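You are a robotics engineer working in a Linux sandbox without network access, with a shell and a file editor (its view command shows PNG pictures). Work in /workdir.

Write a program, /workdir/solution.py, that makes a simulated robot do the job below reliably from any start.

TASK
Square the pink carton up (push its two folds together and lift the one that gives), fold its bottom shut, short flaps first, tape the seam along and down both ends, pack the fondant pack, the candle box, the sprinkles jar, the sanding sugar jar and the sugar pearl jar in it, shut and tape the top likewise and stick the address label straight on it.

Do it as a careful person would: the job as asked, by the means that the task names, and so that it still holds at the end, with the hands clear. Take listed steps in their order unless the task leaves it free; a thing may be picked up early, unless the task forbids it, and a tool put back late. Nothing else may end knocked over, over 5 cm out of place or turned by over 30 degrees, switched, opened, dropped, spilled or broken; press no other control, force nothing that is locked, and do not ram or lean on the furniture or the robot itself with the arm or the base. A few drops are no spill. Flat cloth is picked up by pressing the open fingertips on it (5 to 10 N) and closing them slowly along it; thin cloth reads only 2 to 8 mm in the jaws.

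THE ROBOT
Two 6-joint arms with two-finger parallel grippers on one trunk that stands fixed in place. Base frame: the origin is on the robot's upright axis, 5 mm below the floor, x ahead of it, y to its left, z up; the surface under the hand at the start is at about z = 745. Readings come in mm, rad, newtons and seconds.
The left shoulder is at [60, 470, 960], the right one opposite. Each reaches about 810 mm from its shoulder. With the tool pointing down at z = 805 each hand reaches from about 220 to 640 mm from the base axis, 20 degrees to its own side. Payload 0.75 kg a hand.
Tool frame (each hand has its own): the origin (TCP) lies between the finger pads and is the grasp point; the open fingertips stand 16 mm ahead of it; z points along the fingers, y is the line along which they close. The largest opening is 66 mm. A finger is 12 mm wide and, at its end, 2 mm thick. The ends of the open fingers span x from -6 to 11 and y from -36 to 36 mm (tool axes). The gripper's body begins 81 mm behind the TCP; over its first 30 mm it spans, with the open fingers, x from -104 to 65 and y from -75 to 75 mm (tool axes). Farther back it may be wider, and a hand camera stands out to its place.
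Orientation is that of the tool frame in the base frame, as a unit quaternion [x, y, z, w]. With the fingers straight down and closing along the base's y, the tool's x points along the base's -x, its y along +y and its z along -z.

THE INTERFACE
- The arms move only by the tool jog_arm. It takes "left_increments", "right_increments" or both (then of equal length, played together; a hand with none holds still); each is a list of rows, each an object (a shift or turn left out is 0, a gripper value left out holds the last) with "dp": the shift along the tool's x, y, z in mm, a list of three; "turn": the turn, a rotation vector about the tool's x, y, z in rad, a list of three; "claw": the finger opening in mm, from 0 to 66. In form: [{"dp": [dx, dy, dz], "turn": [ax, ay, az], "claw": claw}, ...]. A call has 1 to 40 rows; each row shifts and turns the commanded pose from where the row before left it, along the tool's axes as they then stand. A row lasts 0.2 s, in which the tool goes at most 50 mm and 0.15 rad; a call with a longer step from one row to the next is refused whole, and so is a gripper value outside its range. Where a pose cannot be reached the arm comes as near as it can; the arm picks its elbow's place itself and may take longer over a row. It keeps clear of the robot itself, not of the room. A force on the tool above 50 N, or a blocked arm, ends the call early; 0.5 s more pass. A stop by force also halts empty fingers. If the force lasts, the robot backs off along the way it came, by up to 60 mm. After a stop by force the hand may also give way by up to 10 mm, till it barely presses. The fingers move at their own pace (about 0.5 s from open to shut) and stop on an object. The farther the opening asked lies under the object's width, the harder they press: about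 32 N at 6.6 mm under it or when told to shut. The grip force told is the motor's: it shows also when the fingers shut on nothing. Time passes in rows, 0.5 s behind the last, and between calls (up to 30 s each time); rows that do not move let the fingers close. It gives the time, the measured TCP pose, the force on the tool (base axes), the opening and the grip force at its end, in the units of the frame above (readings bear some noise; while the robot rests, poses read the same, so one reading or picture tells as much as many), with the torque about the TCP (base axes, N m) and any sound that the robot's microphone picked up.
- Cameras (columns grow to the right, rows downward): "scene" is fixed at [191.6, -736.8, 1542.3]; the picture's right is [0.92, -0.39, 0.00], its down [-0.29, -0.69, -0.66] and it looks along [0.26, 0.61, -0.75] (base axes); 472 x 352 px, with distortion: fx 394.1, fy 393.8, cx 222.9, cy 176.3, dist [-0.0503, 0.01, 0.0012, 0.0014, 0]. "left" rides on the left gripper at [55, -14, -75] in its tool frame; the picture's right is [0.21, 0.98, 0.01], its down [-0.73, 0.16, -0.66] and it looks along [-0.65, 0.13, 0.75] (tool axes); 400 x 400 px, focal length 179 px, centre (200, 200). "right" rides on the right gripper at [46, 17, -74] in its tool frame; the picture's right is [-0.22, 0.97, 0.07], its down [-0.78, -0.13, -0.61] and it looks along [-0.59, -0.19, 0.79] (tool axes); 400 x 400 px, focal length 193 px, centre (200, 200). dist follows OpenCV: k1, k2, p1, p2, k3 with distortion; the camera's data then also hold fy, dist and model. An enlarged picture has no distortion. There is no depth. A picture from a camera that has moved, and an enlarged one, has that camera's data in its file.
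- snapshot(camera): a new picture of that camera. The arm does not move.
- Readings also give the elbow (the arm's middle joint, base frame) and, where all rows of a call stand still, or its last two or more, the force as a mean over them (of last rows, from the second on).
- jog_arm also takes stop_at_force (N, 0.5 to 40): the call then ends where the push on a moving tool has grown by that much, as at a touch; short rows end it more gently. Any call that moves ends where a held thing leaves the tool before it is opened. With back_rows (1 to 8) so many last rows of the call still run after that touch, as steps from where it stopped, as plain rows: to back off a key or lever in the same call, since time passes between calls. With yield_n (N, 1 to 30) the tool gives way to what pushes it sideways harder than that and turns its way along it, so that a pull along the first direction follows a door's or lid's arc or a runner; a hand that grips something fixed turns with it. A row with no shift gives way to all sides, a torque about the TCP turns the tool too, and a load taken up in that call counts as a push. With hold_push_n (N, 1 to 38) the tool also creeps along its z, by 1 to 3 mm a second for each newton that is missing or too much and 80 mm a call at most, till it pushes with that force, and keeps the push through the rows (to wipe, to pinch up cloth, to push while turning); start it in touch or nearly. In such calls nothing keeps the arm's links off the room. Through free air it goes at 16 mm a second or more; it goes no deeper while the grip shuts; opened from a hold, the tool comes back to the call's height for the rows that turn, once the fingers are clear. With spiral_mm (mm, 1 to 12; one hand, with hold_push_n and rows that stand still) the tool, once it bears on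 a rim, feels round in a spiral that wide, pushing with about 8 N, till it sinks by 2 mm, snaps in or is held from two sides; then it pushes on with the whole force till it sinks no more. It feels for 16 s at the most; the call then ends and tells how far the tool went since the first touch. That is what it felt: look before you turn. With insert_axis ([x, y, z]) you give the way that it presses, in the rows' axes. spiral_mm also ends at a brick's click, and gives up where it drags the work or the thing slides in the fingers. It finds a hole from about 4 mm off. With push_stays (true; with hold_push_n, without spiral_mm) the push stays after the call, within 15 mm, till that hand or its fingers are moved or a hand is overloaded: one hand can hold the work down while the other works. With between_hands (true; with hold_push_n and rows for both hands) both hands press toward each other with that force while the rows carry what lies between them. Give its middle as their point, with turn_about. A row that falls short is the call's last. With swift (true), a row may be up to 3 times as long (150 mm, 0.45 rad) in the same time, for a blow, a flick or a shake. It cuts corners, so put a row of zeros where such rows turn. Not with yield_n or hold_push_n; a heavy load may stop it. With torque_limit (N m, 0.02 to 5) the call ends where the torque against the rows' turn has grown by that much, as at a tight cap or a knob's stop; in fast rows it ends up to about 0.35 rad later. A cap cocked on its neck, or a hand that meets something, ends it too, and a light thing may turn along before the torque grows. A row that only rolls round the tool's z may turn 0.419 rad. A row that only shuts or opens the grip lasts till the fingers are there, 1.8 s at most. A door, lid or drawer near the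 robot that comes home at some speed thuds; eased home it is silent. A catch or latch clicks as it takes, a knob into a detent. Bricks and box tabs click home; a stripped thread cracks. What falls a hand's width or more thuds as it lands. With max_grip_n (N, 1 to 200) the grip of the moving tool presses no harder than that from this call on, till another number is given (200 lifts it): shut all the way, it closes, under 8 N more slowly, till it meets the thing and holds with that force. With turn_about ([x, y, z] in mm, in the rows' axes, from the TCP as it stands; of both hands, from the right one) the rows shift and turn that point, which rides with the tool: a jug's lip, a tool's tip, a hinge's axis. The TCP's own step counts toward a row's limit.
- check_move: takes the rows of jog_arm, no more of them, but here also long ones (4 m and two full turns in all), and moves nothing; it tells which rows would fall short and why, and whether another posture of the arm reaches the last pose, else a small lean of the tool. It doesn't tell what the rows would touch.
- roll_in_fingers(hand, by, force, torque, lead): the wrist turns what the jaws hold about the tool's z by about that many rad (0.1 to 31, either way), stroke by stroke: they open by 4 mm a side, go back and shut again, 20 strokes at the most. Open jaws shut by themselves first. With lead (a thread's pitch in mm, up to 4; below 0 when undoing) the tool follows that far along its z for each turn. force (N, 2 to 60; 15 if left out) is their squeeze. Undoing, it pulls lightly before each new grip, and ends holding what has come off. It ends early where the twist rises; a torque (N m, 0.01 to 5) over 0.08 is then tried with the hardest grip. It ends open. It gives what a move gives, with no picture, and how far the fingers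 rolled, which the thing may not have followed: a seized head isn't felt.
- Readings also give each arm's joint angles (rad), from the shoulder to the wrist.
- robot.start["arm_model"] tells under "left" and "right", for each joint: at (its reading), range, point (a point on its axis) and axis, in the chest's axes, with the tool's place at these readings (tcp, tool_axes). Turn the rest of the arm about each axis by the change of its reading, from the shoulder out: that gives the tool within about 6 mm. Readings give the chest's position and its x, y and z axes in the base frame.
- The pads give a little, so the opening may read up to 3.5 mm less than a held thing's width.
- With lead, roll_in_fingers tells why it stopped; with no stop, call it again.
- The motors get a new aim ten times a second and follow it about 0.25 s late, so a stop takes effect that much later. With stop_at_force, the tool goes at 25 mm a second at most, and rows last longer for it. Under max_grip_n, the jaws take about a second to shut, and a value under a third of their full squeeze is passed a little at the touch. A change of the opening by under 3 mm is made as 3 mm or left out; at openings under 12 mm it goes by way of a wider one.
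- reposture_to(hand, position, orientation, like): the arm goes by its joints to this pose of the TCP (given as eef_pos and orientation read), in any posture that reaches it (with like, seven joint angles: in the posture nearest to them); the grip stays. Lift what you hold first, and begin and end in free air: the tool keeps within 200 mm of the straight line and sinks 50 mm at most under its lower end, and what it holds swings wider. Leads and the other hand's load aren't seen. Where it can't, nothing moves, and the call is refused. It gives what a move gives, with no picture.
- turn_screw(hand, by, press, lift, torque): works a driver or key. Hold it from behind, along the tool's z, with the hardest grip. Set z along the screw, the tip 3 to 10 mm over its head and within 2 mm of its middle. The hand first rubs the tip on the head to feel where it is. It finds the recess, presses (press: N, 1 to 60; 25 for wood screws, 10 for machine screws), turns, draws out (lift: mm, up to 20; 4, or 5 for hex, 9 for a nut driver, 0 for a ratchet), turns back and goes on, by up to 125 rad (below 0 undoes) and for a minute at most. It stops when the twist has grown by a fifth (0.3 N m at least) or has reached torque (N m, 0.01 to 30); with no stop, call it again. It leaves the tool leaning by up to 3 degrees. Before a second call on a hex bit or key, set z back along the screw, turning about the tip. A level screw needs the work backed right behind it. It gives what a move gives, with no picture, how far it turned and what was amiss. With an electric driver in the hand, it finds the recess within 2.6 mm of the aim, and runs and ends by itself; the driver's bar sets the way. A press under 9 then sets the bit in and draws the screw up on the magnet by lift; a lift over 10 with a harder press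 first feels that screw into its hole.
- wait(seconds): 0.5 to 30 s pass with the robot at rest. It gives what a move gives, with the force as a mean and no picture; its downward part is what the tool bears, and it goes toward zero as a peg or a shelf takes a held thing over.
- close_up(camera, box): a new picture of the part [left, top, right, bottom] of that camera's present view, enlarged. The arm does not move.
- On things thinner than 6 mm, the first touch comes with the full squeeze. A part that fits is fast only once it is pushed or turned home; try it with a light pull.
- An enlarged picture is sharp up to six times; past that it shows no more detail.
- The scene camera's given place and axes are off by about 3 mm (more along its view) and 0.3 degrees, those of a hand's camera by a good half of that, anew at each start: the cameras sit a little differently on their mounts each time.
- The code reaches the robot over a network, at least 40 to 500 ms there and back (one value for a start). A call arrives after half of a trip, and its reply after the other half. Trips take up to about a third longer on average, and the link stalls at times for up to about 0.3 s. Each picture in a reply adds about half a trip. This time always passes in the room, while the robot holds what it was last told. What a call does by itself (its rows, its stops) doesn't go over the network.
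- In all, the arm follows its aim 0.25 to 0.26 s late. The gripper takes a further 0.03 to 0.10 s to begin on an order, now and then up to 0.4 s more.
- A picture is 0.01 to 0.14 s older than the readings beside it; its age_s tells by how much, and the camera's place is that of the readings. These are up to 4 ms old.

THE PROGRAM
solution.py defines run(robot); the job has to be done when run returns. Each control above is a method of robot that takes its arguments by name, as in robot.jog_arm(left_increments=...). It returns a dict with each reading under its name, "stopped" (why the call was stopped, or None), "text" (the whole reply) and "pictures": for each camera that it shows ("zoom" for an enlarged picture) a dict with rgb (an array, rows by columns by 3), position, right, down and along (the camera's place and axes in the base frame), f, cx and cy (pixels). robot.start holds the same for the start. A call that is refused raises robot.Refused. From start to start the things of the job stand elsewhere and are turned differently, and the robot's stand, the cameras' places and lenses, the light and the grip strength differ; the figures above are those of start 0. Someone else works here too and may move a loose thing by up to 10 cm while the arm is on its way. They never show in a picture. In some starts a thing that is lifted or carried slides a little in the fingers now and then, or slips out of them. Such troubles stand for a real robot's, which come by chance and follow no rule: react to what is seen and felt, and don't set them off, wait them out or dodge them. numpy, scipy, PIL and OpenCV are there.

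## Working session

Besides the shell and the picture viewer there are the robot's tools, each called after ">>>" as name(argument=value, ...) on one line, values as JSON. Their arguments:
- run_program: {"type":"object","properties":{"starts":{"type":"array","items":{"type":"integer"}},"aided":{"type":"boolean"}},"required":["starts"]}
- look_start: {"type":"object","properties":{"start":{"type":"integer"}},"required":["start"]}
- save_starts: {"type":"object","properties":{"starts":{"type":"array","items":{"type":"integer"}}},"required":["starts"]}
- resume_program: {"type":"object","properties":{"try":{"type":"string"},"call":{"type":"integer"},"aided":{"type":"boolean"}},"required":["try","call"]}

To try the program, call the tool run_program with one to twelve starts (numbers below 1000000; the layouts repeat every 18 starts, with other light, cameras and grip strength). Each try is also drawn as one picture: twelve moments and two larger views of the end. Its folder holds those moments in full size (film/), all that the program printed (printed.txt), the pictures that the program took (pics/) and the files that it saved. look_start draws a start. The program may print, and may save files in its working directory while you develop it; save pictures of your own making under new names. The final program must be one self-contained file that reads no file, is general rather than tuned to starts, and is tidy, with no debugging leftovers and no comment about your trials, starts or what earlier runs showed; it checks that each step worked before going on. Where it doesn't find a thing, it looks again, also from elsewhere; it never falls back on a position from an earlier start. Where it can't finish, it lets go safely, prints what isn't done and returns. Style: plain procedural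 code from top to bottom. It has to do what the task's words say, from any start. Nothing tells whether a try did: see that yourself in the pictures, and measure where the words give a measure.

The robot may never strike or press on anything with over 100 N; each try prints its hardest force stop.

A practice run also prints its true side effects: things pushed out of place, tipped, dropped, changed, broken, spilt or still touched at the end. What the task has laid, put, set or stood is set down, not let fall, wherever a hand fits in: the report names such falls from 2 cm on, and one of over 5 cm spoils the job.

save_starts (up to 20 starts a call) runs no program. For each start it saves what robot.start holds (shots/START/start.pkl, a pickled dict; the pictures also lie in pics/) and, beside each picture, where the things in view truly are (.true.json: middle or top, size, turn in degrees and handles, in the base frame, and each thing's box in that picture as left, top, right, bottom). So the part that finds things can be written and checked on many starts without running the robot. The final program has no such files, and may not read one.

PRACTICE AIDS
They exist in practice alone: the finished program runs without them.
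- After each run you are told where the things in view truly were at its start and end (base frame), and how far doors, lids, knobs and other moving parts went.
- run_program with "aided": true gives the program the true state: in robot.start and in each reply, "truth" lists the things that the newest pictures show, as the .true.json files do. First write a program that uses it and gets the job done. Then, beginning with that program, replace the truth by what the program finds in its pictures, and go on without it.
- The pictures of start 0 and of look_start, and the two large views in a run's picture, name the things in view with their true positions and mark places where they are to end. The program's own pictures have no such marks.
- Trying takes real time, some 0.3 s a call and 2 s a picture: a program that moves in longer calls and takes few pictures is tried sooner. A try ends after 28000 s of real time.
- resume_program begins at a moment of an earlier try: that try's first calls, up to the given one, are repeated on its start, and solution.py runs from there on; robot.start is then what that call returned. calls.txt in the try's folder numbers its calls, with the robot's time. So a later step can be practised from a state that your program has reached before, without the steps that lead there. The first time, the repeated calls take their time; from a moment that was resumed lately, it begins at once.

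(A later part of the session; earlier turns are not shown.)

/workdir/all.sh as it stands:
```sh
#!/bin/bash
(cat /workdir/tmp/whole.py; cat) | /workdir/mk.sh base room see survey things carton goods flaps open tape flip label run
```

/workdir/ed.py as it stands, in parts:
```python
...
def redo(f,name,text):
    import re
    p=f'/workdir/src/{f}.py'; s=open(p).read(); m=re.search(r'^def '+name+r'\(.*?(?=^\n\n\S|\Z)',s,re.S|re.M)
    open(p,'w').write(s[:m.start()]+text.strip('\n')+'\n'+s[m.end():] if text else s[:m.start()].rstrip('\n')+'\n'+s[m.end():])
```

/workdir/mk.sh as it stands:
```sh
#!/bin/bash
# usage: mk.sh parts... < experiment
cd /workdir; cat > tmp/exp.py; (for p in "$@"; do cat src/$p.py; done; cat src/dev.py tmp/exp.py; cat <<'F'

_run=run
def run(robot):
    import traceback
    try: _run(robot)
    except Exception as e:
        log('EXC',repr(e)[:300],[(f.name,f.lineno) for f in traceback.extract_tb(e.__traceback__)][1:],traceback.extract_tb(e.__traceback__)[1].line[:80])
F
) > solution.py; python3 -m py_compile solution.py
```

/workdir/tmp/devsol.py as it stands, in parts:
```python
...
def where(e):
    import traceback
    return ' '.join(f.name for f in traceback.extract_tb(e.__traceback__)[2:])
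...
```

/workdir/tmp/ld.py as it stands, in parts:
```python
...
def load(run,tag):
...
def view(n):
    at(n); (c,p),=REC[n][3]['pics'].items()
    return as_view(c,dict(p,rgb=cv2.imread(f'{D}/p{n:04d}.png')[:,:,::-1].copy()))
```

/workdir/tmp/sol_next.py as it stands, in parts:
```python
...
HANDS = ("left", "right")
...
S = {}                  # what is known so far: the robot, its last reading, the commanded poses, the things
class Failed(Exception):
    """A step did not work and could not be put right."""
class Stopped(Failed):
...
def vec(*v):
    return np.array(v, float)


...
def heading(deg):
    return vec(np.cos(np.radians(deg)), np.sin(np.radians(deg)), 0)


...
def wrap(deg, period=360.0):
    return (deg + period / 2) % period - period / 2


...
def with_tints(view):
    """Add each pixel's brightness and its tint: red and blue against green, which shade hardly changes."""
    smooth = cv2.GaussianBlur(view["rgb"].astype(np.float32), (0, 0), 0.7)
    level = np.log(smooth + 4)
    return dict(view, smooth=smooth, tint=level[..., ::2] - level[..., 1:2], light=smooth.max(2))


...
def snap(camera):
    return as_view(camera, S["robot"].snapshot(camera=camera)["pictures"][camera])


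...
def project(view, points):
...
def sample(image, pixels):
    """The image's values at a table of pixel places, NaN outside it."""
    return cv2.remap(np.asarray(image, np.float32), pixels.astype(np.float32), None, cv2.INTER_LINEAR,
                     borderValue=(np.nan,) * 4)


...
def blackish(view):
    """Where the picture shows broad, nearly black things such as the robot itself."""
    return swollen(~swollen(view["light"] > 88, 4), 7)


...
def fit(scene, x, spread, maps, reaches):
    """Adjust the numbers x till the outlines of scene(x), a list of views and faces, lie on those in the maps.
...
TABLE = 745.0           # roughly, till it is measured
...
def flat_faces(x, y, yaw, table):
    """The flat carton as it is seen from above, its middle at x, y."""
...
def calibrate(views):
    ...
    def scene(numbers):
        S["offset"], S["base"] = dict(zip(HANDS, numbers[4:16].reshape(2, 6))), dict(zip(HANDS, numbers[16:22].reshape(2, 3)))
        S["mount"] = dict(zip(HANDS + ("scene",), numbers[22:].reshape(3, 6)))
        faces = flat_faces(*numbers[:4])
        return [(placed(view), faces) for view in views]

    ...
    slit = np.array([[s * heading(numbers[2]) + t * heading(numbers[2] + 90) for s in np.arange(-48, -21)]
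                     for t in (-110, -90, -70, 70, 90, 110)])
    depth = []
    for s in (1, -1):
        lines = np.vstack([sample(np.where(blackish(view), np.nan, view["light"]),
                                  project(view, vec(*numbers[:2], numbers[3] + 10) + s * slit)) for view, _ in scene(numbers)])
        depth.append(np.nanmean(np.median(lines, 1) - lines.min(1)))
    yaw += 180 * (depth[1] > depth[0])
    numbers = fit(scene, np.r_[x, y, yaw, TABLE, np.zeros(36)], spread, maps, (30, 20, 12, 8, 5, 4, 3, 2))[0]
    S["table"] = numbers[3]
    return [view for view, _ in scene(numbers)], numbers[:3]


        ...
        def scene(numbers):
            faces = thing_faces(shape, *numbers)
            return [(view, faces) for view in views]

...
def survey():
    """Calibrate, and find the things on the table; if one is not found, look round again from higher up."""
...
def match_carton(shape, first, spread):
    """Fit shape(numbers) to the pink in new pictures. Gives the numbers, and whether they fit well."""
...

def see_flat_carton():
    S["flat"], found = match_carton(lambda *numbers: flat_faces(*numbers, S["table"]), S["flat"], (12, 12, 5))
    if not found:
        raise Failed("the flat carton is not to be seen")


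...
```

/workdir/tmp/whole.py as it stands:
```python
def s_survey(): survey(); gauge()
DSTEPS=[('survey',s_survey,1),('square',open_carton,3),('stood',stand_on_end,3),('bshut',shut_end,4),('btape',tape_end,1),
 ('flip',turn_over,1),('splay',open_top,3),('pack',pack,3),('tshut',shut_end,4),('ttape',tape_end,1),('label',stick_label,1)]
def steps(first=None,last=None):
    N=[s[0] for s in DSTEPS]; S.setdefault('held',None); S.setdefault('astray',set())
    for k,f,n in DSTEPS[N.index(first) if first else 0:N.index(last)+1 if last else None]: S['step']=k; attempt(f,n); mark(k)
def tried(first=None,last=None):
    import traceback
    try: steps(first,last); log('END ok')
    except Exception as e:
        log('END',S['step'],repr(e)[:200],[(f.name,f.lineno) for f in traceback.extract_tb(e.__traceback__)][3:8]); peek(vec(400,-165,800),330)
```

```bash
cd /workdir && cat src/see.py; grep -n "flat" src/things.py; ls runs/183_start174 | head -20
```

```text
# ---------------------------------------------------------------- pictures

def with_tints(view):
    """Add each pixel's brightness and its tint: red and blue against green, which shade hardly changes."""
    smooth = cv2.GaussianBlur(view["rgb"].astype(np.float32), (0, 0), 0.7)
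    level = np.log(smooth + 4)
    return dict(view, smooth=smooth, tint=level[..., ::2] - level[..., 1:2], light=smooth.max(2))


def as_view(camera, picture):
    """A picture with its camera's place; a hand's camera is noted by its place on the hand and the arm's joints."""
    view = dict(camera=camera, rgb=picture["rgb"], f=picture["f"], fy=picture.get("fy", picture["f"]),
                cx=picture["cx"] - 0.5, cy=picture["cy"] - 0.5, dist=picture.get("dist"))
    p, R = np.array(picture["position"], float), np.column_stack([picture[key] for key in ("right", "down", "along")])
    if camera in HANDS:
        tcp, axes = read_pose(camera)
        p, R, view["q"] = axes.T @ (p + S["base"][camera] - tcp), axes.T @ R, joints(camera) - S["offset"][camera]
    return placed(with_tints(dict(view, mount=(p, R))))


def placed(view):
    """The view with its camera put where the calibration says that it is."""
    camera = view["camera"]
    p, R = view["mount"][0] + S["mount"][camera][:3], rotmat(S["mount"][camera][3:]) @ view["mount"][1]
    if camera in HANDS:
        tcp, axes = arm_points(camera, view["q"] + S["offset"][camera])[2:]
        p, R = tcp + axes @ p, axes @ R
    return dict(view, eye=p, axes=R)


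def snap(camera):
    return as_view(camera, S["robot"].snapshot(camera=camera)["pictures"][camera])


def enlarged(view, p, half):
    """A new picture of the part of a view that shows what lies within `half` of the point p, in that view's colours."""
    size = np.flip(view["light"].shape)
    reach = int(np.clip(half * view["f"] / np.linalg.norm(p - view["eye"]), 35, 150))
    u, v = np.clip(project(view, p), reach, size - reach).astype(int).tolist()
    picture = S["robot"].close_up(camera=view["camera"], box=[u - reach, v - reach, u + reach, v + reach])["pictures"]["zoom"]
    gain = view["rgb"][v - reach:v + reach, u - reach:u + reach].mean((0, 1)) / picture["rgb"].mean((0, 1))
    return as_view(view["camera"], dict(picture, rgb=picture["rgb"] * gain))


def project(view, points):
    d = (points - view["eye"]) @ view["axes"]
    x, y = np.moveaxis(np.clip(d[..., :2] / np.maximum(d[..., 2:], 1), -20, 20), -1, 0)
    if view["dist"] is not None:
        k1, k2, p1, p2, k3 = view["dist"]
        r = np.minimum(x * x + y * y, 1.5)
        gain = 1 + r * (k1 + r * (k2 + r * k3))
        x, y = x * gain + 2 * p1 * x * y + p2 * (r + 2 * x * x), y * gain + p1 * (r + 2 * y * y) + 2 * p2 * x * y
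    return np.stack([view["cx"] + view["f"] * x, view["cy"] + view["fy"] * y], -1)


def sample(image, pixels):
    """The image's values at a table of pixel places, NaN outside it."""
    return cv2.remap(np.asarray(image, np.float32), pixels.astype(np.float32), None, cv2.INTER_LINEAR,
                     borderValue=(np.nan,) * 4)


def looking(p, target, roll):
    """A way point from which a hand's camera sees the target in the part of its picture that the fingers leave free."""
    line = target - p
    return way(p, aim(line, x=spin(line, roll) @ vec(-1, 0, -1)) @ spin(vec(0, 1, 0), 18), 66)


def likeness(view, tint, spread):
    """For each pixel, how like its tint is to the one given: from 0 to 1."""
    return np.exp(-0.5 * (((view["tint"] - tint) / spread) ** 2).sum(2)).astype(np.float32)


def swollen(mask, pixels):
    return cv2.dilate(mask.astype(np.uint8), np.ones((2 * pixels + 1,) * 2, np.uint8)) > 0


def blackish(view):
    """Where the picture shows broad, nearly black things such as the robot itself."""
    return swollen(~swollen(view["light"] > 88, 4), 7)


def pink(view, shade=0.0):
    """How pink each pixel is; card that stands in its own shade looks redder by `shade`."""
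    return np.where(blackish(view), np.nan, likeness(view, S["pink"][view["camera"]] + (shade, 0), (0.12 + shade, 0.08)))


# ---------------------------------------------------------------- fitting shapes to pictures

def rims(faces):
    """Points along the edges of four-cornered faces."""
    t = np.linspace(0.06, 0.94, 8)[:, None]
    return faces[:, :, None] * (1 - t) + np.roll(faces, -1, 1)[:, :, None] * t


def covered(view, faces):
    """The pixels that the faces cover."""
    mask = np.zeros(view["light"].shape, np.uint8)
    for ring in project(view, np.concatenate([faces[:, :, None], rims(faces)], 2)):
        cv2.fillPoly(mask, [np.round(ring.reshape(-1, 2) * 8).astype(np.int32)], 1, shift=3)
    return mask


def agreement(views, maps, faces):
    """How much the maps show inside the faces' outline, and how much just outside it."""
    inside, around = [[0]], [[0]]
    for view, shown in zip(views, maps):
        mask, slack = covered(view, faces) > 0, 2 + int(2 * view["f"] / np.linalg.norm(rims(faces) - view["eye"], axis=-1).min())
        inside.append(shown[mask])
        around.append(shown[swollen(mask, slack + 4) & ~swollen(mask, slack)].round())
    return np.nanmean(np.concatenate(inside)), np.nanmean(np.concatenate(around))


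def outline(view, faces, shown, reach):
    """Seek the faces' outline in the map `shown`, up to `reach` pixels from where it is expected.

    Gives which of the points along the edges were found, where, and the outline's normals there."""
    pixels = project(view, rims(faces))
    along = np.gradient(pixels, axis=2)
    normal = along[..., ::-1] * (1, -1) / np.maximum(np.linalg.norm(along, axis=-1, keepdims=True), 1e-6)
    inward = project(view, 0.95 * rims(faces) + 0.05 * faces.mean(1)[:, None, None]) - pixels
    normal = (normal * np.where((normal * inward).sum(-1, keepdims=True) > 0, -1, 1)).reshape(-1, 1, 2)
    pixels = pixels.reshape(-1, 1, 2)
    free = sample(covered(view, faces), pixels + normal * vec(2.5, 4)[:, None]).sum(1) < 0.3
    side = int(4 + reach * 0.6)
    steps = 0.5 * np.arange(-2 * reach - side, 2 * reach + side + 1)
    profile = sample(shown, pixels + normal * steps[:, None])
    means = np.lib.stride_tricks.sliding_window_view(profile, side, 1).mean(2)
    drop = np.nan_to_num(means[:, :-side - 1] - means[:, side + 1:])
    best = (drop * (1 - 0.3 * (steps[side:-side] / reach) ** 2)).argmax(1)
    found = np.flatnonzero(free & (drop[np.arange(len(best)), best] > 0.5))
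    if not len(found):
        return found, np.zeros((0, 2)), np.zeros((0, 2))
    at, normal = pixels[found] + normal[found] * steps[side + best[found], None, None], normal[found]
    for _ in range(2):
        colours = np.nan_to_num(sample(view["smooth"], at + normal * np.linspace(-3, 3, 13)[:, None])) + 1
        inside, outside = colours[:, :2].mean(1), colours[:, -2:].mean(1)
        own = inside - outside * ((inside * outside).sum(1) / (outside * outside).sum(1))[:, None]
        share = np.einsum("nkc,nc->nk", colours[:, 2:-2], own) / ((own * own).sum(1, keepdims=True) + 1)
        at = at + normal * 0.5 * (np.clip(share, 0, 1) - 0.5).sum(1)[:, None, None]
    return found, at[:, 0], normal[:, 0]


def fit(scene, x, spread, maps, reaches):
    """Adjust the numbers x till the outlines of scene(x), a list of views and faces, lie on those in the maps.

    `spread` tells how far each number may be off at first. Gives the numbers, and how far they may still be off."""
    first, spread = np.array(x, float), np.array(spread, float)
    change = np.zeros(len(first))
    for reach in reaches:
        edges = [outline(view, faces, shown, reach) for (view, faces), shown in zip(scene(first + spread * change), maps)]

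        def misses(trial):
            return [((project(view, rims(faces).reshape(-1, 3)[found]) - at) * normal).sum(1)
                    for (view, faces), (found, at, normal) in zip(scene(first + spread * trial), edges)]

        miss, step = np.concatenate(misses(change)), np.zeros(len(first))
        J = np.column_stack([(np.concatenate(misses(change + nudge)) - miss) / 1e-3 for nudge in 1e-3 * np.eye(len(first))])
        for scale in reach * vec(1, 0.5, 0.3, 0.25, 0.25):
            weight = 1 / (scale ** 2 + (miss + J @ step) ** 2) / 3
            certainty = J.T @ (weight[:, None] * J) + np.eye(len(first))
            step = -np.linalg.solve(certainty, J.T @ (weight * miss) + change)
        change += step
    return first + spread * change, spread * np.sqrt(np.diag(np.linalg.inv(certainty)))
230:        views, S["flat"] = calibrate(look_round(higher))
236:        inside, around = agreement(views, [pink(view) for view in views], flat_faces(*S["flat"], S["table"]))
c0057.png
c0067.png
c0070.png
c0078.png
c0081.png
c0090.png
c0093.png
c0101.png
c0104.png
c0112.png
c0115.png
c0123.png
c0126.png
c0143.png
c0146.png
c0149.png
c0162.png
c0165.png
c0168.png
c0171.png
```

```bash
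cd /workdir && cat > tmp/slit.py <<'E'
import glob,pickle,sys,os
exec(open('/workdir/tmp/sol_next.py').read())
from multiprocessing import Pool
def one(d):
    out=[]
    if not os.path.exists(d+'/state_survey.pkl'): return out
    S.update(pickle.load(open(d+'/state_survey.pkl','rb'))[1])
    for f in sorted(glob.glob(d+'/v*.pkl')):
        name,n,h,views,TR=pickle.load(open(f,'rb'))
        if name!='<lambda>':
            if name=='standing_faces': break
            continue
        views=[with_tints(v) for v in views]
        t=TR.get('inside')
        slit = np.array([[s * heading(n[2]) + t * heading(n[2] + 90) for s in np.arange(-48, -21)] for t in (-110, -90, -70, 70, 90, 110)])
        depth=[]
        for s in (1,-1):
            lines = np.vstack([sample(np.where(blackish(view), np.nan, view["light"]), project(view, vec(*n[:2], S['table'] + 10) + s * slit)) for view in views])
            depth.append(np.nanmean(np.median(lines, 1) - lines.min(1)))
        ok=abs(wrap(n[2]-t['yaw']))<90
        out.append((f[14:],ok,round(float(depth[0]),1),round(float(depth[1]),1),round(n[2])))
    return out
ds=[d for d in glob.glob('/workdir/runs/1[5-8]*_start*')]
with Pool(8) as p: R=sum(p.map(one,ds),[])
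print(len(R))
good=[r for r in R if r[1]]; bad=[r for r in R if not r[1]]
good.sort(key=lambda r:r[2]/r[3]); print(*good[:12],sep='\n'); print(np.percentile([r[2]/r[3] for r in good],[1,5,25,50,75]))
bad.sort(key=lambda r:-r[2]/r[3]); print(len(bad),*bad[:8],sep='\n')
E
python3 tmp/slit.py 2>&1 | tail -30; nproc; df -h /workdir | tail -1
```

```text
139
('159_start129/v0104.pkl', np.True_, 74.9, 5.0, -79)
('159_start129/v0107.pkl', np.True_, 74.6, 4.9, -79)
('159_start134/v0104.pkl', np.True_, 54.8, 2.7, -85)
('159_start134/v0092.pkl', np.True_, 53.6, 2.2, -86)
('167_start150/v0043.pkl', np.True_, 57.1, 2.3, -91)
('159_start134/v0083.pkl', np.True_, 45.1, 1.8, -98)
('159_start134/v0107.pkl', np.True_, 53.1, 2.1, -85)
('159_start134/v0118.pkl', np.True_, 53.1, 2.1, -78)
('159_start134/v0115.pkl', np.True_, 55.8, 2.1, -78)
('183_start171/v0095.pkl', np.True_, 56.1, 2.1, -78)
('183_start167/v0086.pkl', np.True_, 59.8, 2.2, -129)
('183_start203/v0084.pkl', np.True_, 43.6, 1.6, -129)
[15.37664399 25.09007937 32.9520202  37.7443609  43.14117647]
35
('183_start174/v0489.pkl', np.False_, 10.2, 75.5, -89)
('183_start174/v0492.pkl', np.False_, 10.0, 78.4, -89)
('183_start174/v0182.pkl', np.False_, 6.3, 70.6, -92)
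('183_start174/v0185.pkl', np.False_, 6.2, 70.7, -92)
('183_start174/v0212.pkl', np.False_, 2.1, 72.0, -90)
('183_start174/v0101.pkl', np.False_, 1.9, 68.2, -100)
('183_start174/v0115.pkl', np.False_, 1.8, 65.5, -92)
('183_start174/v0112.pkl', np.False_, 1.8, 68.8, -92)
2
/dev/vda        252G   33G   49G  41% /
```

```bash
cd /workdir && cat > tmp/e.py <<'E'
from ed import *
s=open('src/survey.py').read()
a=s.index('    slit = np.array'); b=s.index('    numbers = fit(scene, np.r_[x, y, yaw, TABLE, np.zeros(36)], spread, maps, (30, 20, 12, 8, 5, 4, 3, 2))')
open('src/survey.py','w').write(s[:a]+'    yaw += 180 * lies_reversed([view for view, _ in scene(numbers)], *numbers[:4], 1)\n'+s[b:])
redo('carton','see_flat_carton','''
def lies_reversed(views, x, y, yaw, table, odds):
    """Whether the slits between the flat carton's flaps show `odds` times darker with the carton taken end for end."""
    slit = np.array([[s * heading(yaw) + t * heading(yaw + 90) for s in np.arange(-48, -21)] for t in (-110, -90, -70, 70, 90, 110)])
    depth = []
    for s in (1, -1):
        lines = np.vstack([sample(np.where(blackish(view), np.nan, view["light"]), project(view, vec(x, y, table + 10) + s * slit))
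                           for view in views])
        depth.append(np.nanmean(np.median(lines, 1) - lines.min(1)))
    return depth[1] > odds * depth[0]


def see_flat_carton():
    (x, y, yaw), found = match_carton(lambda *numbers: flat_faces(*numbers, S["table"]), S["flat"], (12, 12, 5))
    yaw += 180 * (found and lies_reversed([snap(camera) for camera in HANDS + ("scene",)], x, y, yaw, S["table"], 3))
    S["flat"] = vec(x, y, S["flat"][2] + wrap(yaw - S["flat"][2]))
    if not found:
        raise Failed("the flat carton is not to be seen")
''')
E
PYTHONPATH=. python3 tmp/e.py; python3 strip.py tmp/sol_next.py; diff tmp/sol177.py tmp/sol_next.py; echo "def run(robot): dev_begin(robot); tried(None,'stood')" | ./all.sh
```

```text
unused globals set()
S keys used once ['gun home']
2288 lines; longest 139 ; over 140: 0
397a398
> BODY = [PLATFORM] + [block((60, 470 * side, 880), np.eye(3), (226, 226, 110), True) for side in SIDE.values()]
449c450
<     return [b for name, b in S["things"].items() if name != but] + S["carton blocks"] + [PLATFORM]
---
>     return [b for name, b in S["things"].items() if name != but] + S["carton blocks"] + BODY
698,705c699
<     slit = np.array([[s * heading(numbers[2]) + t * heading(numbers[2] + 90) for s in np.arange(-48, -21)]
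<                      for t in (-110, -90, -70, 70, 90, 110)])
<     depth = []
<     for s in (1, -1):
<         lines = np.vstack([sample(np.where(blackish(view), np.nan, view["light"]),
<                                   project(view, vec(*numbers[:2], numbers[3] + 10) + s * slit)) for view, _ in scene(numbers)])
<         depth.append(np.nanmean(np.median(lines, 1) - lines.min(1)))
<     yaw += 180 * (depth[1] > depth[0])
---
>     yaw += 180 * lies_reversed([view for view, _ in scene(numbers)], *numbers[:4], 1)
1014a1009,1019
> def lies_reversed(views, x, y, yaw, table, odds):
>     """Whether the slits between the flat carton's flaps show `odds` times darker with the carton taken end for end."""
>     slit = np.array([[s * heading(yaw) + t * heading(yaw + 90) for s in np.arange(-48, -21)] for t in (-110, -90, -70, 70, 90, 110)])
>     depth = []
>     for s in (1, -1):
>         lines = np.vstack([sample(np.where(blackish(view), np.nan, view["light"]), project(view, vec(x, y, table + 10) + s * slit))
>                            for view in views])
>         depth.append(np.nanmean(np.median(lines, 1) - lines.min(1)))
>     return depth[1] > odds * depth[0]
> 
> 
1016c1021,1023
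<     S["flat"], found = match_carton(lambda *numbers: flat_faces(*numbers, S["table"]), S["flat"], (12, 12, 5))
---
>     (x, y, yaw), found = match_carton(lambda *numbers: flat_faces(*numbers, S["table"]), S["flat"], (12, 12, 5))
>     yaw += 180 * (found and lies_reversed([snap(camera) for camera in HANDS + ("scene",)], x, y, yaw, S["table"], 3))
>     S["flat"] = vec(x, y, S["flat"][2] + wrap(yaw - S["flat"][2]))
1700c1707
<     fixed = [thing for name, thing in S["things"].items() if name not in GRIP_FORCE] + [PLATFORM]
---
>     fixed = [thing for name, thing in S["things"].items() if name not in GRIP_FORCE] + BODY + S.setdefault("barred", [])
1712a1720,1721
>     """Push the flat carton by an edge. A spot that the hand fails to get to stays barred."""
>     S["barred"].append(block(ways[2]["p"], np.eye(3), (90, 90, 40), True))
1714a1724
>     S["barred"].pop()
```

>>> run_program(starts=[174,156,192], aided=true)

```text
start 174: the program ran to its end; ended at 355 s after 213 calls; force stops 0; side effects: none; picture: runs/184_start174/film.png
truly, at the start (base frame, mm): fondant pack middle [287.0, 55.0, 759.0], turned -98.0 degrees; pink carton inside top [417.0, -257.0, 821.0], turned 12.0 degrees; candle box middle [417.0, 138.0, 754.0], turned 78.0 degrees; sprinkles jar middle [345.0, 232.0, 776.0], turned -41.0 degrees; sanding sugar jar middle [465.0, 9.0, 776.0], turned -91.0 degrees; sugar pearl jar middle [488.0, 251.0, 776.0], turned 85.0 degrees; address label middle [573.0, 36.0, 817.0], turned -93.0 degrees; pink carton left wall middle [373.0, -221.0, 750.0], turned to 2.0 degrees (shut 90.0, open 0.0); pink carton left bottom flap middle [391.0, -304.0, 750.0], turned to 0.0 degrees (shut 90.0, open 0.0); pink carton left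 top flap middle [356.0, -138.0, 750.0], turned to 0.0 degrees (shut 90.0, open 0.0); pink carton front bottom flap middle [426.0, -301.0, 744.0], turned to 0.0 degrees (shut 90.0, open 0.0); pink carton front top flap middle [389.0, -127.0, 744.0], turned to 0.0 degrees (shut 90.0, open 0.0); pink carton back wall middle [554.0, -183.0, 753.0], turned to 178.0 degrees (shut 90.0, open 0.0); pink carton back bottom flap middle [572.0, -270.0, 753.0], turned to 0.0 degrees (shut 90.0, open 0.0); pink carton back top flap middle [536.0, -96.0, 753.0], turned to 0.0 degrees (shut 90.0, open 0.0); label feeder middle [599.0, 35.0, 780.0], turned -93.0 degrees
truly, at the end (base frame, mm): pink carton middle [325.0, -254.0, 869.0], turned -79.0 degrees; fondant pack middle [537.0, 170.0, 759.0], turned -61.0 degrees; pink carton inside top [400.0, -239.0, 913.0], turned -79.0 degrees; candle box middle [417.0, 138.0, 754.0], turned 78.0 degrees; sprinkles jar middle [345.0, 232.0, 776.0], turned -41.0 degrees; sanding sugar jar middle [344.0, 149.0, 776.0], turned -168.0 degrees; sugar pearl jar middle [488.0, 251.0, 776.0], turned 85.0 degrees; address label middle [573.0, 36.0, 817.0], turned -93.0 degrees; pink carton front bottom flap middle [325.0, -254.0, 957.0], turned to 0.5 degrees (shut 90.0, open 0.0); pink carton right bottom flap middle [423.0, -366.0, 954.0], turned to -0.0 degrees (shut 90.0, open 0.0); pink carton left bottom flap middle [380.0, -147.0, 954.0], turned to 0.4 degrees (shut 90.0, open 0.0); pink carton back bottom flap middle [479.0, -259.0, 957.0], turned to -1.4 degrees (shut 90.0, open 0.0); pink carton right wall middle [423.0, -366.0, 869.0], turned to 76.2 degrees (shut 90.0, open 0.0); pink carton left wall middle [380.0, -147.0, 869.0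], turned to 76.2 degrees (shut 90.0, open 0.0); pink carton back wall middle [478.0, -259.0, 869.0], turned to 103.8 degrees (shut 90.0, open 0.0); pink carton front top flap middle [326.0, -254.0, 780.0], turned to 1.5 degrees (shut 90.0, open 0.0)
truly, parts that move: pink carton left wall turns from 90 (shut) to 0 (open) degrees: 2 at the start, 2 to 131.4 on the way, 76.2 at the end; pink carton left bottom flap turns from 90 (shut) to 0 (open) degrees: 0 at the start, 0 to 0.4 on the way, 0.4 at the end; pink carton left top flap turns from 90 (shut) to 0 (open) degrees: 0 at the start, 0 to 0 on the way, 0 at the end; pink carton front bottom flap turns from 90 (shut) to 0 (open) degrees: 0 at the start, 0 to 0.7 on the way, 0.5 at the end; pink carton front top flap turns from 90 (shut) to 0 (open) degrees: 0 at the start, 0 to 1.5 on the way, 1.5 at the end; pink carton back wall turns from 90 (shut) to 0 (open) degrees: 178 at the start, 48.6 to 178 on the way, 103.8 at the end; pink carton back bottom flap turns from 90 (shut) to 0 (open) degrees: 0 at the start, -2 to 2.1 on the way, -1.4 at the end; pink carton back top flap turns from 90 (shut) to 0 (open) degrees: 0 at the start, 0 to 2.7 on the way, 1.4 at the end

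start 156: the program ran to its end; ended at 241 s after 162 calls; force stops 0; side effects: none; picture: runs/184_start156/film.png
truly, at the start (base frame, mm): fondant pack middle [287.0, 55.0, 759.0], turned -98.0 degrees; pink carton inside top [417.0, -257.0, 821.0], turned 12.0 degrees; candle box middle [417.0, 138.0, 754.0], turned 78.0 degrees; sprinkles jar middle [345.0, 232.0, 776.0], turned -41.0 degrees; sanding sugar jar middle [465.0, 9.0, 776.0], turned -91.0 degrees; sugar pearl jar middle [488.0, 251.0, 776.0], turned 85.0 degrees; address label middle [573.0, 36.0, 817.0], turned -93.0 degrees; pink carton left top flap middle [356.0, -138.0, 750.0], turned to 0.0 degrees (shut 90.0, open 0.0); pink carton left wall middle [373.0, -221.0, 750.0], turned to 2.0 degrees (shut 90.0, open 0.0); pink carton front top flap middle [389.0, -127.0, 744.0], turned to 0.0 degrees (shut 90.0, open 0.0); pink carton left bottom flap middle [391.0, -304.0, 750.0], turned to 0.0 degrees (shut 90.0, open 0.0); pink carton front bottom flap middle [426.0, -301.0, 744.0], turned to 0.0 degrees (shut 90.0, open 0.0); pink carton back top flap middle [536.0, -96.0, 753.0], turned to 0.0 degrees (shut 90.0, open 0.0); pink carton back wall middle [554.0, -183.0, 753.0], turned to 178.0 degrees (shut 90.0, open 0.0)
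truly, at the end (base frame, mm): pink carton middle [317.0, -253.0, 869.0], turned -80.0 degrees; fondant pack middle [532.0, 171.0, 759.0], turned -59.0 degrees; pink carton inside top [392.0, -239.0, 913.0], turned -80.0 degrees; candle box middle [409.0, 47.0, 754.0], turned 77.0 degrees; sprinkles jar middle [345.0, 232.0, 776.0], turned -41.0 degrees; sanding sugar jar middle [339.0, 150.0, 776.0], turned -138.0 degrees; sugar pearl jar middle [488.0, 251.0, 776.0], turned 85.0 degrees; address label middle [573.0, 36.0, 817.0], turned -93.0 degrees; pink carton front bottom flap middle [317.0, -252.0, 957.0], turned to 0.3 degrees (shut 90.0, open 0.0); pink carton right bottom flap middle [413.0, -355.0, 954.0], turned to -0.0 degrees (shut 90.0, open 0.0); pink carton back bottom flap middle [469.0, -238.0, 957.0], turned to 1.2 degrees (shut 90.0, open 0.0); pink carton left bottom flap middle [374.0, -135.0, 954.0], turned to 0.0 degrees (shut 90.0, open 0.0); pink carton right wall middle [413.0, -355.0, 869.0], turned to 85.1 degrees (shut 90.0, open 0.0); pink carton back wall middle [470.0, -238.0, 869.0], turned to 94.9 degrees (shut 90.0, open 0.0); pink carton left wall middle [374.0, -135.0, 869.0], turned to 85.1 degrees (shut 90.0, open 0.0); pink carton front top flap middle [317.0, -252.0, 780.0], turned to 0.8 degrees (shut 90.0, open 0.0)
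truly, parts that move: pink carton left top flap turns from 90 (shut) to 0 (open) degrees: 0 at the start, 0 to 0 on the way, 0 at the end; pink carton left wall turns from 90 (shut) to 0 (open) degrees: 2 at the start, 2 to 135 on the way, 85.1 at the end; pink carton front top flap turns from 90 (shut) to 0 (open) degrees: 0 at the start, 0 to 0.8 on the way, 0.8 at the end; pink carton left bottom flap turns from 90 (shut) to 0 (open) degrees: 0 at the start, 0 to 0 on the way, 0 at the end; pink carton front bottom flap turns from 90 (shut) to 0 (open) degrees: 0 at the start, 0 to 0.4 on the way, 0.3 at the end; pink carton back top flap turns from 90 (shut) to 0 (open) degrees: 0 at the start, 0 to 1.8 on the way, 1.4 at the end; pink carton back wall turns from 90 (shut) to 0 (open) degrees: 178 at the start, 45 to 178 on the way, 94.9 at the end; pink carton back bottom flap turns from 90 (shut) to 0 (open) degrees: 0 at the start, -1.1 to 2.7 on the way, 1.2 at the end

start 192: the program ran to its end; ended at 287 s after 217 calls; force stops 0; side effects: none; picture: runs/184_start192/film.png
truly, at the start (base frame, mm): pink carton middle [407.0, -214.0, 744.0], turned 12.0 degrees; fondant pack middle [287.0, 55.0, 759.0], turned -98.0 degrees; pink carton inside top [417.0, -257.0, 821.0], turned 12.0 degrees; candle box middle [417.0, 138.0, 754.0], turned 78.0 degrees; sprinkles jar middle [345.0, 232.0, 776.0], turned -41.0 degrees; sanding sugar jar middle [465.0, 9.0, 776.0], turned -91.0 degrees; sugar pearl jar middle [488.0, 251.0, 776.0], turned 85.0 degrees; address label middle [573.0, 36.0, 817.0], turned -93.0 degrees; pink carton left top flap middle [356.0, -138.0, 750.0], turned to 0.0 degrees (shut 90.0, open 0.0);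 pink carton left wall middle [373.0, -221.0, 750.0], turned to 2.0 degrees (shut 90.0, open 0.0); pink carton front top flap middle [389.0, -127.0, 744.0], turned to 0.0 degrees (shut 90.0, open 0.0); label feeder middle [599.0, 35.0, 780.0], turned -93.0 degrees; pink carton left bottom flap middle [391.0, -304.0, 750.0], turned to 0.0 degrees (shut 90.0, open 0.0); pink carton back top flap middle [536.0, -96.0, 753.0], turned to 0.0 degrees (shut 90.0, open 0.0); pink carton front bottom flap middle [426.0, -301.0, 744.0], turned to 0.0 degrees (shut 90.0, open 0.0); pink carton back wall middle [554.0, -183.0, 753.0], turned to 178.0 degrees (shut 90.0, open 0.0)
truly, at the end (base frame, mm): pink carton middle [322.0, -234.0, 869.0], turned -88.0 degrees; fondant pack middle [287.0, 55.0, 759.0], turned -98.0 degrees; pink carton inside top [398.0, -232.0, 913.0], turned -88.0 degrees; candle box middle [417.0, 138.0, 754.0], turned 78.0 degrees; sprinkles jar middle [345.0, 232.0, 776.0], turned -41.0 degrees; sanding sugar jar middle [344.0, 150.0, 776.0], turned -168.0 degrees; sugar pearl jar middle [488.0, 251.0, 776.0], turned 85.0 degrees; address label middle [573.0, 36.0, 817.0], turned -93.0 degrees; pink carton front bottom flap middle [322.0, -234.0, 957.0], turned to 0.4 degrees (shut 90.0, open 0.0); pink carton right bottom flap middle [400.0, -360.0, 954.0], turned to 0.0 degrees (shut 90.0, open 0.0); pink carton back bottom flap middle [473.0, -262.0, 957.0], turned to -0.8 degrees (shut 90.0, open 0.0); pink carton left bottom flap middle [394.0, -136.0, 954.0], turned to 0.3 degrees (shut 90.0, open 0.0); pink carton right wall middle [400.0, -360.0, 869.0], turned to 77.5 degrees (shut 90.0, open 0.0); pink carton back wall middle [473.0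, -262.0, 869.0], turned to 102.5 degrees (shut 90.0, open 0.0); pink carton left wall middle [394.0, -136.0, 869.0], turned to 77.5 degrees (shut 90.0, open 0.0); pink carton front top flap middle [322.0, -234.0, 780.0], turned to 0.9 degrees (shut 90.0, open 0.0)
truly, parts that move: pink carton left top flap turns from 90 (shut) to 0 (open) degrees: 0 at the start, 0 to 0.4 on the way, 0.4 at the end; pink carton left wall turns from 90 (shut) to 0 (open) degrees: 2 at the start, 2 to 131.8 on the way, 77.5 at the end; pink carton front top flap turns from 90 (shut) to 0 (open) degrees: 0 at the start, 0 to 0.9 on the way, 0.9 at the end; pink carton left bottom flap turns from 90 (shut) to 0 (open) degrees: 0 at the start, 0 to 0.3 on the way, 0.3 at the end; pink carton back top flap turns from 90 (shut) to 0 (open) degrees: 0 at the start, 0 to 2.5 on the way, 1.5 at the end; pink carton front bottom flap turns from 90 (shut) to 0 (open) degrees: 0 at the start, 0 to 0.4 on the way, 0.4 at the end; pink carton back wall turns from 90 (shut) to 0 (open) degrees: 178 at the start, 48.2 to 178 on the way, 102.5 at the end; pink carton back bottom flap turns from 90 (shut) to 0 (open) degrees: 0 at the start, -0.8 to 2.8 on the way, -0.8 at the end
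```

```bash
cd /workdir && cp tmp/sol_next.py solution.py; for d in runs/184_*; do echo "== $d"; grep -h -E "END|EXC|RETRY|thud|refused|force|slid|nudged|carton|stop" $d/log.txt | cut -c1-150; done
```

```text
== runs/184_start156
slide -2.0 [[488.0, -195.0, 12.0], [437.0, -188.0, -38.0], [385.0, -280.0, -87.0]]
slide -2.0 [[488.0, -195.0, 12.0], [437.0, -188.0, -38.0], [385.0, -280.0, -87.0]]
[57] carton [ 487. -195.   12.] err [-0.7  0.  -0.1] 2 in 0.90 out 0.00 
[64] slid t=108.8 | r p[ 387 -315  769] e[ 2 -3  1] F[10  7 10] M[ 1  4 -1] w65.1
[70] carton [ 383. -305.  -53.] err [ 0.   0.7 -0.4] 2 in 0.72 out 0.00 
slide 41.0 [[383.0, -305.0, -53.0], [334.0, -293.0, -70.0], [385.0, -280.0, -87.0]]
[76] carton [ 382. -305.  -53.] err [-0.2  1.  -0.3] 2 in 0.74 out 0.00 
[82] slid t=128.0 | r p[ 386 -313  769] e[ 1 -1  1] F[-4 -1 15] M[1 2 4] w66.0
[88] carton [ 379. -283.  -78.] err [-1.2  0.4  0.1] 2 in 0.88 out 0.00 
slide 48.0 [[379.0, -283.0, -78.0], [332.0, -281.0, -82.0], [385.0, -280.0, -87.0]]
[94] carton [ 379. -283.  -78.] err [-1.1  0.4  0.1] 2 in 0.75 out 0.00 
[100] slid t=146.2 | r p[ 388 -312  769] e[3 0 1] F[-1  1  9] M[0 3 2] w66.0
[106] carton [ 384. -278.  -82.] err [-1.4  0.8 -0.1] 2 in 0.78 out 0.00 
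slide 25.0 [[384.0, -278.0, -82.0], [384.0, -278.0, -82.0], [384.0, -278.0, -82.0]]
[126] carton [ 384. -278.  -82.] err [-1.5  0.3 -0. ] 2 in 0.88 out 0.00 
[150] carton [ 378. -240.  -81.   87.] err [-0.8 -1.4  0.6] 87 in 0.88 out 0.01 
[153] carton [ 378. -240.  -81.   87.] err [-0.7 -1.2  0.3] 87 in 0.81 out 0.01 
[162] carton [ 399. -241.  -80.   86.    2.    0.   -1.   -1.] err [-1.7  1.5 -0.6] 85 in 0.90 out 0.01 
[162]  TRUE bbf=1 fbf=0 lbf=0 rbf=-0 ftf=1 bw=95 lw=85 rw=85 carton:[ 317 -253  869] y-80 t90
END ok
== runs/184_start174
slide -2.0 [[485.0, -197.0, 12.0], [435.0, -188.0, -38.0], [385.0, -280.0, -87.0]]
slide -2.0 [[485.0, -197.0, 12.0], [435.0, -188.0, -38.0], [385.0, -280.0, -87.0]]
[57] carton [ 484. -197.   12.] err [-0.6 -0.1 -0.2] 2 in 0.90 out 0.00 
[64] slid t=128.3 | r p[ 385 -313  767] e[ 0  0 -2] F[8 8 9] M[ 1 -3  4] w66.0
[70] carton [ 437. -272.  -78.] err [-45.3 -69.   89.6] 2 in 0.62 out 0.15 
[70] carton [ 480. -203. -168.] err [-1.9  0.1 -0.5] 2 in 0.90 out 0.00 
[76] carton [ 481. -203.   12.] err [-0.8  0.2 -0. ] 2 in 0.90 out 0.00 
[82] nudged t=152.6 | r p[ 519 -184  757] e[-3  7  0] F[ 8  7 -3] M[-1  1  0] w0.0
[87] carton [ 495. -328.    7.] err [-0.8  0.4 -0. ] 2 in 0.92 out 0.00 
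[87] carton [ 495. -328.    7.] err [-0.8  0.4 -0. ] 2 in 0.92 out 0.00 
[93] carton [ 495. -328.    7.] err [-0.8  0.4 -0. ] 2 in 0.92 out 0.00 
[99] nudged t=175.9 | r p[ 569 -408  759] e[4 1 2] F[ 8  0 -1] M[ 0 -1  0] w0.0
[104] carton [ 409. -279.  -16.] err [-0.4 -0.3  0.2] 2 in 0.93 out 0.00 
[110] carton [ 410. -279.  -17.] err [-0.4 -0.2  0.2] 2 in 0.93 out 0.00 
[116] nudged t=195.7 | r p[ 550 -234  756] e[ 2  2 -2] F[14  9 -3] M[-1  1 -1] w0.0
[121] carton [ 399. -299.  -35.] err [-1.2  0.1  0.2] 2 in 0.93 out 0.00 
[127] carton [ 399. -299.  -35.] err [-1.2  0.1  0.2] 2 in 0.93 out 0.00 
[133] nudged t=218.2 | r p[ 337 -342  759] e[0 1 0] F[-7 -5  5] M[ 0 -2  2] w0.0
[138] carton [ 433. -246.  -49.] err [-1.3  0.5 -0.1] 2 in 0.91 out 0.00 
[144] carton [ 433. -246.  -49.] err [-1.3  0.5 -0.1] 2 in 0.91 out 0.00 
[150] nudged t=242.0 | r p[ 531 -356  759] e[3 2 2] F[ 9  5 -3] M[0 1 0] w0.0
[155] carton [ 375. -240.  -81.] err [-0.6  1.  -0.1] 2 in 0.92 out 0.00 
slide 37.0 [[375.0, -240.0, -81.0], [375.0, -240.0, -81.0], [375.0, -240.0, -81.0]]
[175] carton [ 375. -240.  -81.] err [-0.7  1.1 -0.1] 2 in 0.92 out 0.00 
[201] carton [ 364. -164.  -80.   80.] err [-0.2 -0.5  0.9] 79 in 0.88 out 0.01 
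[201] carton [ 364. -164.  -80.   80.] err [-0.2 -0.5  0.9] 79 in 0.88 out 0.01 
[204] carton [ 364. -164.  -80.   80.] err [-0.2 -0.5  1. ] 79 in 0.88 out 0.01 
[213] carton [ 405. -254.  -79.   77.    1.   -1.   -0.   -1.] err [-0.6  1.2 -0.1] 76 in 0.87 out 0.01 
[213]  TRUE bbf=-1 fbf=0 lbf=0 rbf=-0 ftf=2 bw=104 lw=76 rw=76 carton:[ 325 -254  869] y-79 t90
END ok
== runs/184_start192
slide -2.0 [[486.0, -197.0, 12.0], [436.0, -188.0, -38.0], [385.0, -280.0, -87.0]]
slide -2.0 [[486.0, -197.0, 12.0], [436.0, -188.0, -38.0], [385.0, -280.0, -87.0]]
[58] carton [ 485. -196.   12.] err [-1.   0.2 -0. ] 2 in 0.90 out 0.00 
[65] slid t=112.0 | r p[ 387 -309  768] e[2 4 0] F[ 9 11  8] M[ 0 -4  5] w66.0
[71] carton [ 429. -288.  -60.] err [-31.7 -35.  -71. ] 2 in 0.66 out 0.29 
[71] carton [ 462. -252. -169.] err [ 1.4  1.7 -0.4] 2 in 0.92 out 0.00 
[77] carton [ 459. -253.   11.] err [-1.2  0.6 -0.1] 2 in 0.92 out 0.00 
[83] nudged t=131.8 | r p[ 600 -216  757] e[-2  6  1] F[11  7 -2] M[-1  1  0] w0.0
[88] carton [ 416. -282.  -26.] err [-0.9 -0.2  0. ] 2 in 0.91 out 0.00 
[94] carton [ 416. -282.  -26.] err [-0.8 -0.1  0.1] 2 in 0.91 out 0.00 
[100] nudged t=148.4 | r p[ 484 -448  758] e[ 0 -5  0] F[ 9  0 -5] M[0 1 1] w0.0
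[105] carton [ 401. -254.  -43.] err [-1.3  0.4 -0.1] 2 in 0.89 out 0.00 
[111] carton [ 401. -254.  -43.] err [-1.3  0.4 -0.1] 2 in 0.89 out 0.00 
[117] nudged t=164.1 | r p[ 548 -276  757] e[ 4  2 -1] F[13  6 -4] M[ 0  1 -1] w0.0
[122] carton [ 386. -266.  -62.] err [-1.2  0.7  0. ] 2 in 0.90 out 0.00 
[128] carton [ 386. -266.  -62.] err [-1.2  0.7 -0. ] 2 in 0.89 out 0.00 
[134] nudged t=179.9 | r p[ 540 -377  759] e[4 3 1] F[12  2 -4] M[ 0  1 -2] w0.0
[140] carton [ 372. -274.  -76.] err [-1.   1.3  0.1] 2 in 0.89 out 0.00 
[146] carton [ 372. -274.  -76.] err [-1.   1.3  0. ] 2 in 0.90 out 0.00 
[152] nudged t=196.6 | r p[434 -93 756] e[ 1  2 -1] F[10 10 -5] M[ 0  1 -2] w0.0
[158] carton [ 371. -295.  -83.] err [-1.3  1.4  0.2] 2 in 0.91 out 0.00 
[164] carton [ 371. -295.  -83.] err [-1.2  1.4  0.2] 2 in 0.91 out 0.00 
[170] nudged t=214.9 | r p[ 302 -471  759] e[ 2 -1  2] F[ 5 -1 -5] M[0 0 2] w0.0
[175] carton [ 373. -278.  -89.] err [-1.1  1.5  0.1] 2 in 0.91 out 0.00 
slide 48.0 [[373.0, -278.0, -89.0], [373.0, -278.0, -89.0], [373.0, -278.0, -89.0]]
[181] carton [ 373. -278.  -89.] err [-1.1  1.5  0.1] 2 in 0.91 out 0.00 
[205] carton [ 371. -206.  -88.   79.] err [-0.1 -1.6  0.8] 78 in 0.85 out 0.01 
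[205] carton [ 371. -206.  -88.   79.] err [-0.1 -1.6  0.8] 78 in 0.85 out 0.01 
[208] carton [ 371. -206.  -88.   79.] err [-0.1 -1.8  0.8] 78 in 0.85 out 0.01 
[217] carton [ 402. -245.  -88.   79.    1.    0.    2.   -1.] err [0.  1.7 0.4] 78 in 0.87 out 0.01 
[217]  TRUE bbf=-1 fbf=0 lbf=0 rbf=0 ftf=1 bw=102 lw=78 rw=78 carton:[ 322 -234  869] y-88 t90
END ok
```

```bash
cd /workdir && echo "def run(robot): dev_from(robot,'184','stood'); tried('bshut','btape')" | ./all.sh; grep -h "MARK stood" runs/184_*/log.txt
```

```text
MARK stood call 162 t 240.1 16:42:33
MARK stood call 213 t 353.1 16:43:53
MARK stood call 217 t 286.3 16:43:12
```

>>> resume_program(try="184_start174", call=213, aided=true)

```text
start 174: the program ran to its end; ended at 674 s after 149 calls; force stops 0; side effects: none; picture: runs/185_start174/film.png
truly, at the start (base frame, mm): fondant pack middle [287.0, 55.0, 759.0], turned -98.0 degrees; pink carton inside top [417.0, -257.0, 821.0], turned 12.0 degrees; candle box middle [417.0, 138.0, 754.0], turned 78.0 degrees; sprinkles jar middle [345.0, 232.0, 776.0], turned -41.0 degrees; sanding sugar jar middle [465.0, 9.0, 776.0], turned -91.0 degrees; sugar pearl jar middle [488.0, 251.0, 776.0], turned 85.0 degrees; address label middle [573.0, 36.0, 817.0], turned -93.0 degrees; pink carton left wall middle [373.0, -221.0, 750.0], turned to 2.0 degrees (shut 90.0, open 0.0); pink carton left bottom flap middle [391.0, -304.0, 750.0], turned to 0.0 degrees (shut 90.0, open 0.0); pink carton left top flap middle [356.0, -138.0, 750.0], turned to 0.0 degrees (shut 90.0, open 0.0); pink carton front bottom flap middle [426.0, -301.0, 744.0], turned to 0.0 degrees (shut 90.0, open 0.0); pink carton front top flap middle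 [389.0, -127.0, 744.0], turned to 0.0 degrees (shut 90.0, open 0.0); pink carton back wall middle [554.0, -183.0, 753.0], turned to 178.0 degrees (shut 90.0, open 0.0); pink carton back bottom flap middle [572.0, -270.0, 753.0], turned to 0.0 degrees (shut 90.0, open 0.0); pink carton back top flap middle [536.0, -96.0, 753.0], turned to 0.0 degrees (shut 90.0, open 0.0); label feeder middle [599.0, 35.0, 780.0], turned -93.0 degrees
truly, at the end (base frame, mm): pink carton middle [400.0, -239.0, 869.0], turned -9.0 degrees; fondant pack middle [537.0, 170.0, 759.0], turned -61.0 degrees; pink carton inside top [413.0, -163.0, 913.0], turned -9.0 degrees; candle box middle [417.0, 138.0, 754.0], turned 78.0 degrees; sprinkles jar middle [345.0, 232.0, 776.0], turned -41.0 degrees; sanding sugar jar middle [344.0, 149.0, 776.0], turned -168.0 degrees; sugar pearl jar middle [488.0, 251.0, 776.0], turned 85.0 degrees; address label middle [573.0, 36.0, 817.0], turned -93.0 degrees; pink carton front bottom flap middle [407.0, -201.0, 919.0], turned to 90.3 degrees (shut 90.0, open 0.0); pink carton left bottom flap middle [343.0, -153.0, 915.0], turned to 90.0 degrees (shut 90.0, open 0.0); pink carton back wall middle [432.0, -89.0, 869.0], turned to 92.5 degrees (shut 90.0, open 0.0); pink carton left wall middle [306.0, -146.0, 869.0], turned to 87.5 degrees (shut 90.0, open 0.0); pink carton back bottom flap middle [425.0, -126.0, 919.0], turned to 90.3 degrees (shut 90.0, open 0.0); pink carton front top flap middle [400.0, -239.0, 780.0], turned to 0.6 degrees (shut 90.0, open 0.0); pink carton back top flap middle [431.0, -90.0, 780.0], turned to 1.5 degrees (shut 90.0, open 0.0); pink carton left top flap middle [306.0, -146.0, 784.0], turned to 0.0 degrees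 (shut 90.0, open 0.0)
truly, parts that move: pink carton left wall turns from 90 (shut) to 0 (open) degrees: 2 at the start, 2 to 131.4 on the way, 87.5 at the end; pink carton left bottom flap turns from 90 (shut) to 0 (open) degrees: 0 at the start, -1.3 to 104.5 on the way, 90 at the end; pink carton left top flap turns from 90 (shut) to 0 (open) degrees: 0 at the start, 0 to 0 on the way, 0 at the end; pink carton front bottom flap turns from 90 (shut) to 0 (open) degrees: 0 at the start, -3.5 to 90.4 on the way, 90.3 at the end; pink carton front top flap turns from 90 (shut) to 0 (open) degrees: 0 at the start, -4.9 to 1.8 on the way, 0.6 at the end; pink carton back wall turns from 90 (shut) to 0 (open) degrees: 178 at the start, 48.6 to 178 on the way, 92.5 at the end; pink carton back bottom flap turns from 90 (shut) to 0 (open) degrees: 0 at the start, -3.5 to 90.4 on the way, 90.3 at the end; pink carton back top flap turns from 90 (shut) to 0 (open) degrees: 0 at the start, -1.1 to 2.7 on the way, 1.5 at the end
```

>>> resume_program(try="184_start192", call=217, aided=true)

```text
start 192: the program ran to its end; ended at 410 s after 72 calls; force stops 1, the hardest at 50 N; side effects: order carton back bottom is still touched; order carton left bottom is still touched; picture: runs/186_start192/film.png
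truly, at the start (base frame, mm): pink carton middle [407.0, -214.0, 744.0], turned 12.0 degrees; fondant pack middle [287.0, 55.0, 759.0], turned -98.0 degrees; pink carton inside top [417.0, -257.0, 821.0], turned 12.0 degrees; candle box middle [417.0, 138.0, 754.0], turned 78.0 degrees; sprinkles jar middle [345.0, 232.0, 776.0], turned -41.0 degrees; sanding sugar jar middle [465.0, 9.0, 776.0], turned -91.0 degrees; sugar pearl jar middle [488.0, 251.0, 776.0], turned 85.0 degrees; address label middle [573.0, 36.0, 817.0], turned -93.0 degrees; pink carton left top flap middle [356.0, -138.0, 750.0], turned to 0.0 degrees (shut 90.0, open 0.0); pink carton left wall middle [373.0, -221.0, 750.0], turned to 2.0 degrees (shut 90.0, open 0.0); pink carton front top flap middle [389.0, -127.0, 744.0], turned to 0.0 degrees (shut 90.0, open 0.0); label feeder middle [599.0, 35.0, 780.0], turned -93.0 degrees; pink carton left bottom flap middle [391.0, -304.0, 750.0], turned to 0.0 degrees (shut 90.0, open 0.0); pink carton back top flap middle [536.0, -96.0, 753.0], turned to 0.0 degrees (shut 90.0, open 0.0); pink carton front bottom flap middle [426.0, -301.0, 744.0], turned to 0.0 degrees (shut 90.0, open 0.0); pink carton back wall middle [554.0, -183.0, 753.0], turned to 178.0 degrees (shut 90.0, open 0.0)
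truly, at the end (base frame, mm): pink carton middle [360.0, -11.0, 931.0], turned 15.0 degrees; fondant pack middle [287.0, 55.0, 759.0], turned -98.0 degrees; candle box middle [415.0, 138.0, 754.0], turned 76.0 degrees; sanding sugar jar middle [343.0, 129.0, 776.0], turned -157.0 degrees; address label middle [573.0, 36.0, 817.0], turned -93.0 degrees; pink carton back bottom flap middle [387.0, 151.0, 1013.0], turned to -11.3 degrees (shut 90.0, open 0.0); pink carton left bottom flap middle [292.0, 41.0, 1055.0], turned to -1.6 degrees (shut 90.0, open 0.0); pink carton back wall middle [352.0, 143.0, 933.0], turned to 100.7 degrees (shut 90.0, open 0.0); pink carton left wall middle [257.0, 40.0, 977.0], turned to 79.3 degrees (shut 90.0, open 0.0); pink carton front bottom flap middle [398.0, -11.0, 1011.0], turned to -1.4 degrees (shut 90.0, open 0.0); pink carton right bottom flap middle [472.0, 92.0, 967.0], turned to 28.8 degrees (shut 90.0, open 0.0); pink carton back top flap middle [315.0, 142.0, 852.0], turned to -1.4 degrees (shut 90.0, open 0.0); pink carton left top flap middle [221.0, 39.0, 900.0], turned to -1.3 degrees (shut 90.0, open 0.0); pink carton front top flap middle [324.0, -13.0, 850.0], turned to -1.2 degrees (shut 90.0, open 0.0); label feeder middle [599.0, 35.0, 780.0], turned -93.0 degrees
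truly, parts that move: pink carton left top flap turns from 90 (shut) to 0 (open) degrees: 0 at the start, -1.5 to 0.4 on the way, -1.3 at the end; pink carton left wall turns from 90 (shut) to 0 (open) degrees: 2 at the start, 2 to 131.8 on the way, 79.3 at the end; pink carton front top flap turns from 90 (shut) to 0 (open) degrees: 0 at the start, -1.2 to 8.8 on the way, -1.2 at the end; pink carton left bottom flap turns from 90 (shut) to 0 (open) degrees: 0 at the start, -4.5 to 14 on the way, -1.6 at the end; pink carton back top flap turns from 90 (shut) to 0 (open) degrees: 0 at the start, -9.2 to 2.5 on the way, -1.4 at the end; pink carton front bottom flap turns from 90 (shut) to 0 (open) degrees: 0 at the start, -5.3 to 0.4 on the way, -1.4 at the end; pink carton back wall turns from 90 (shut) to 0 (open) degrees: 178 at the start, 48.2 to 178 on the way, 100.7 at the end; pink carton back bottom flap turns from 90 (shut) to 0 (open) degrees: 0 at the start, -16.4 to 2.8 on the way, -11.3 at the end
```

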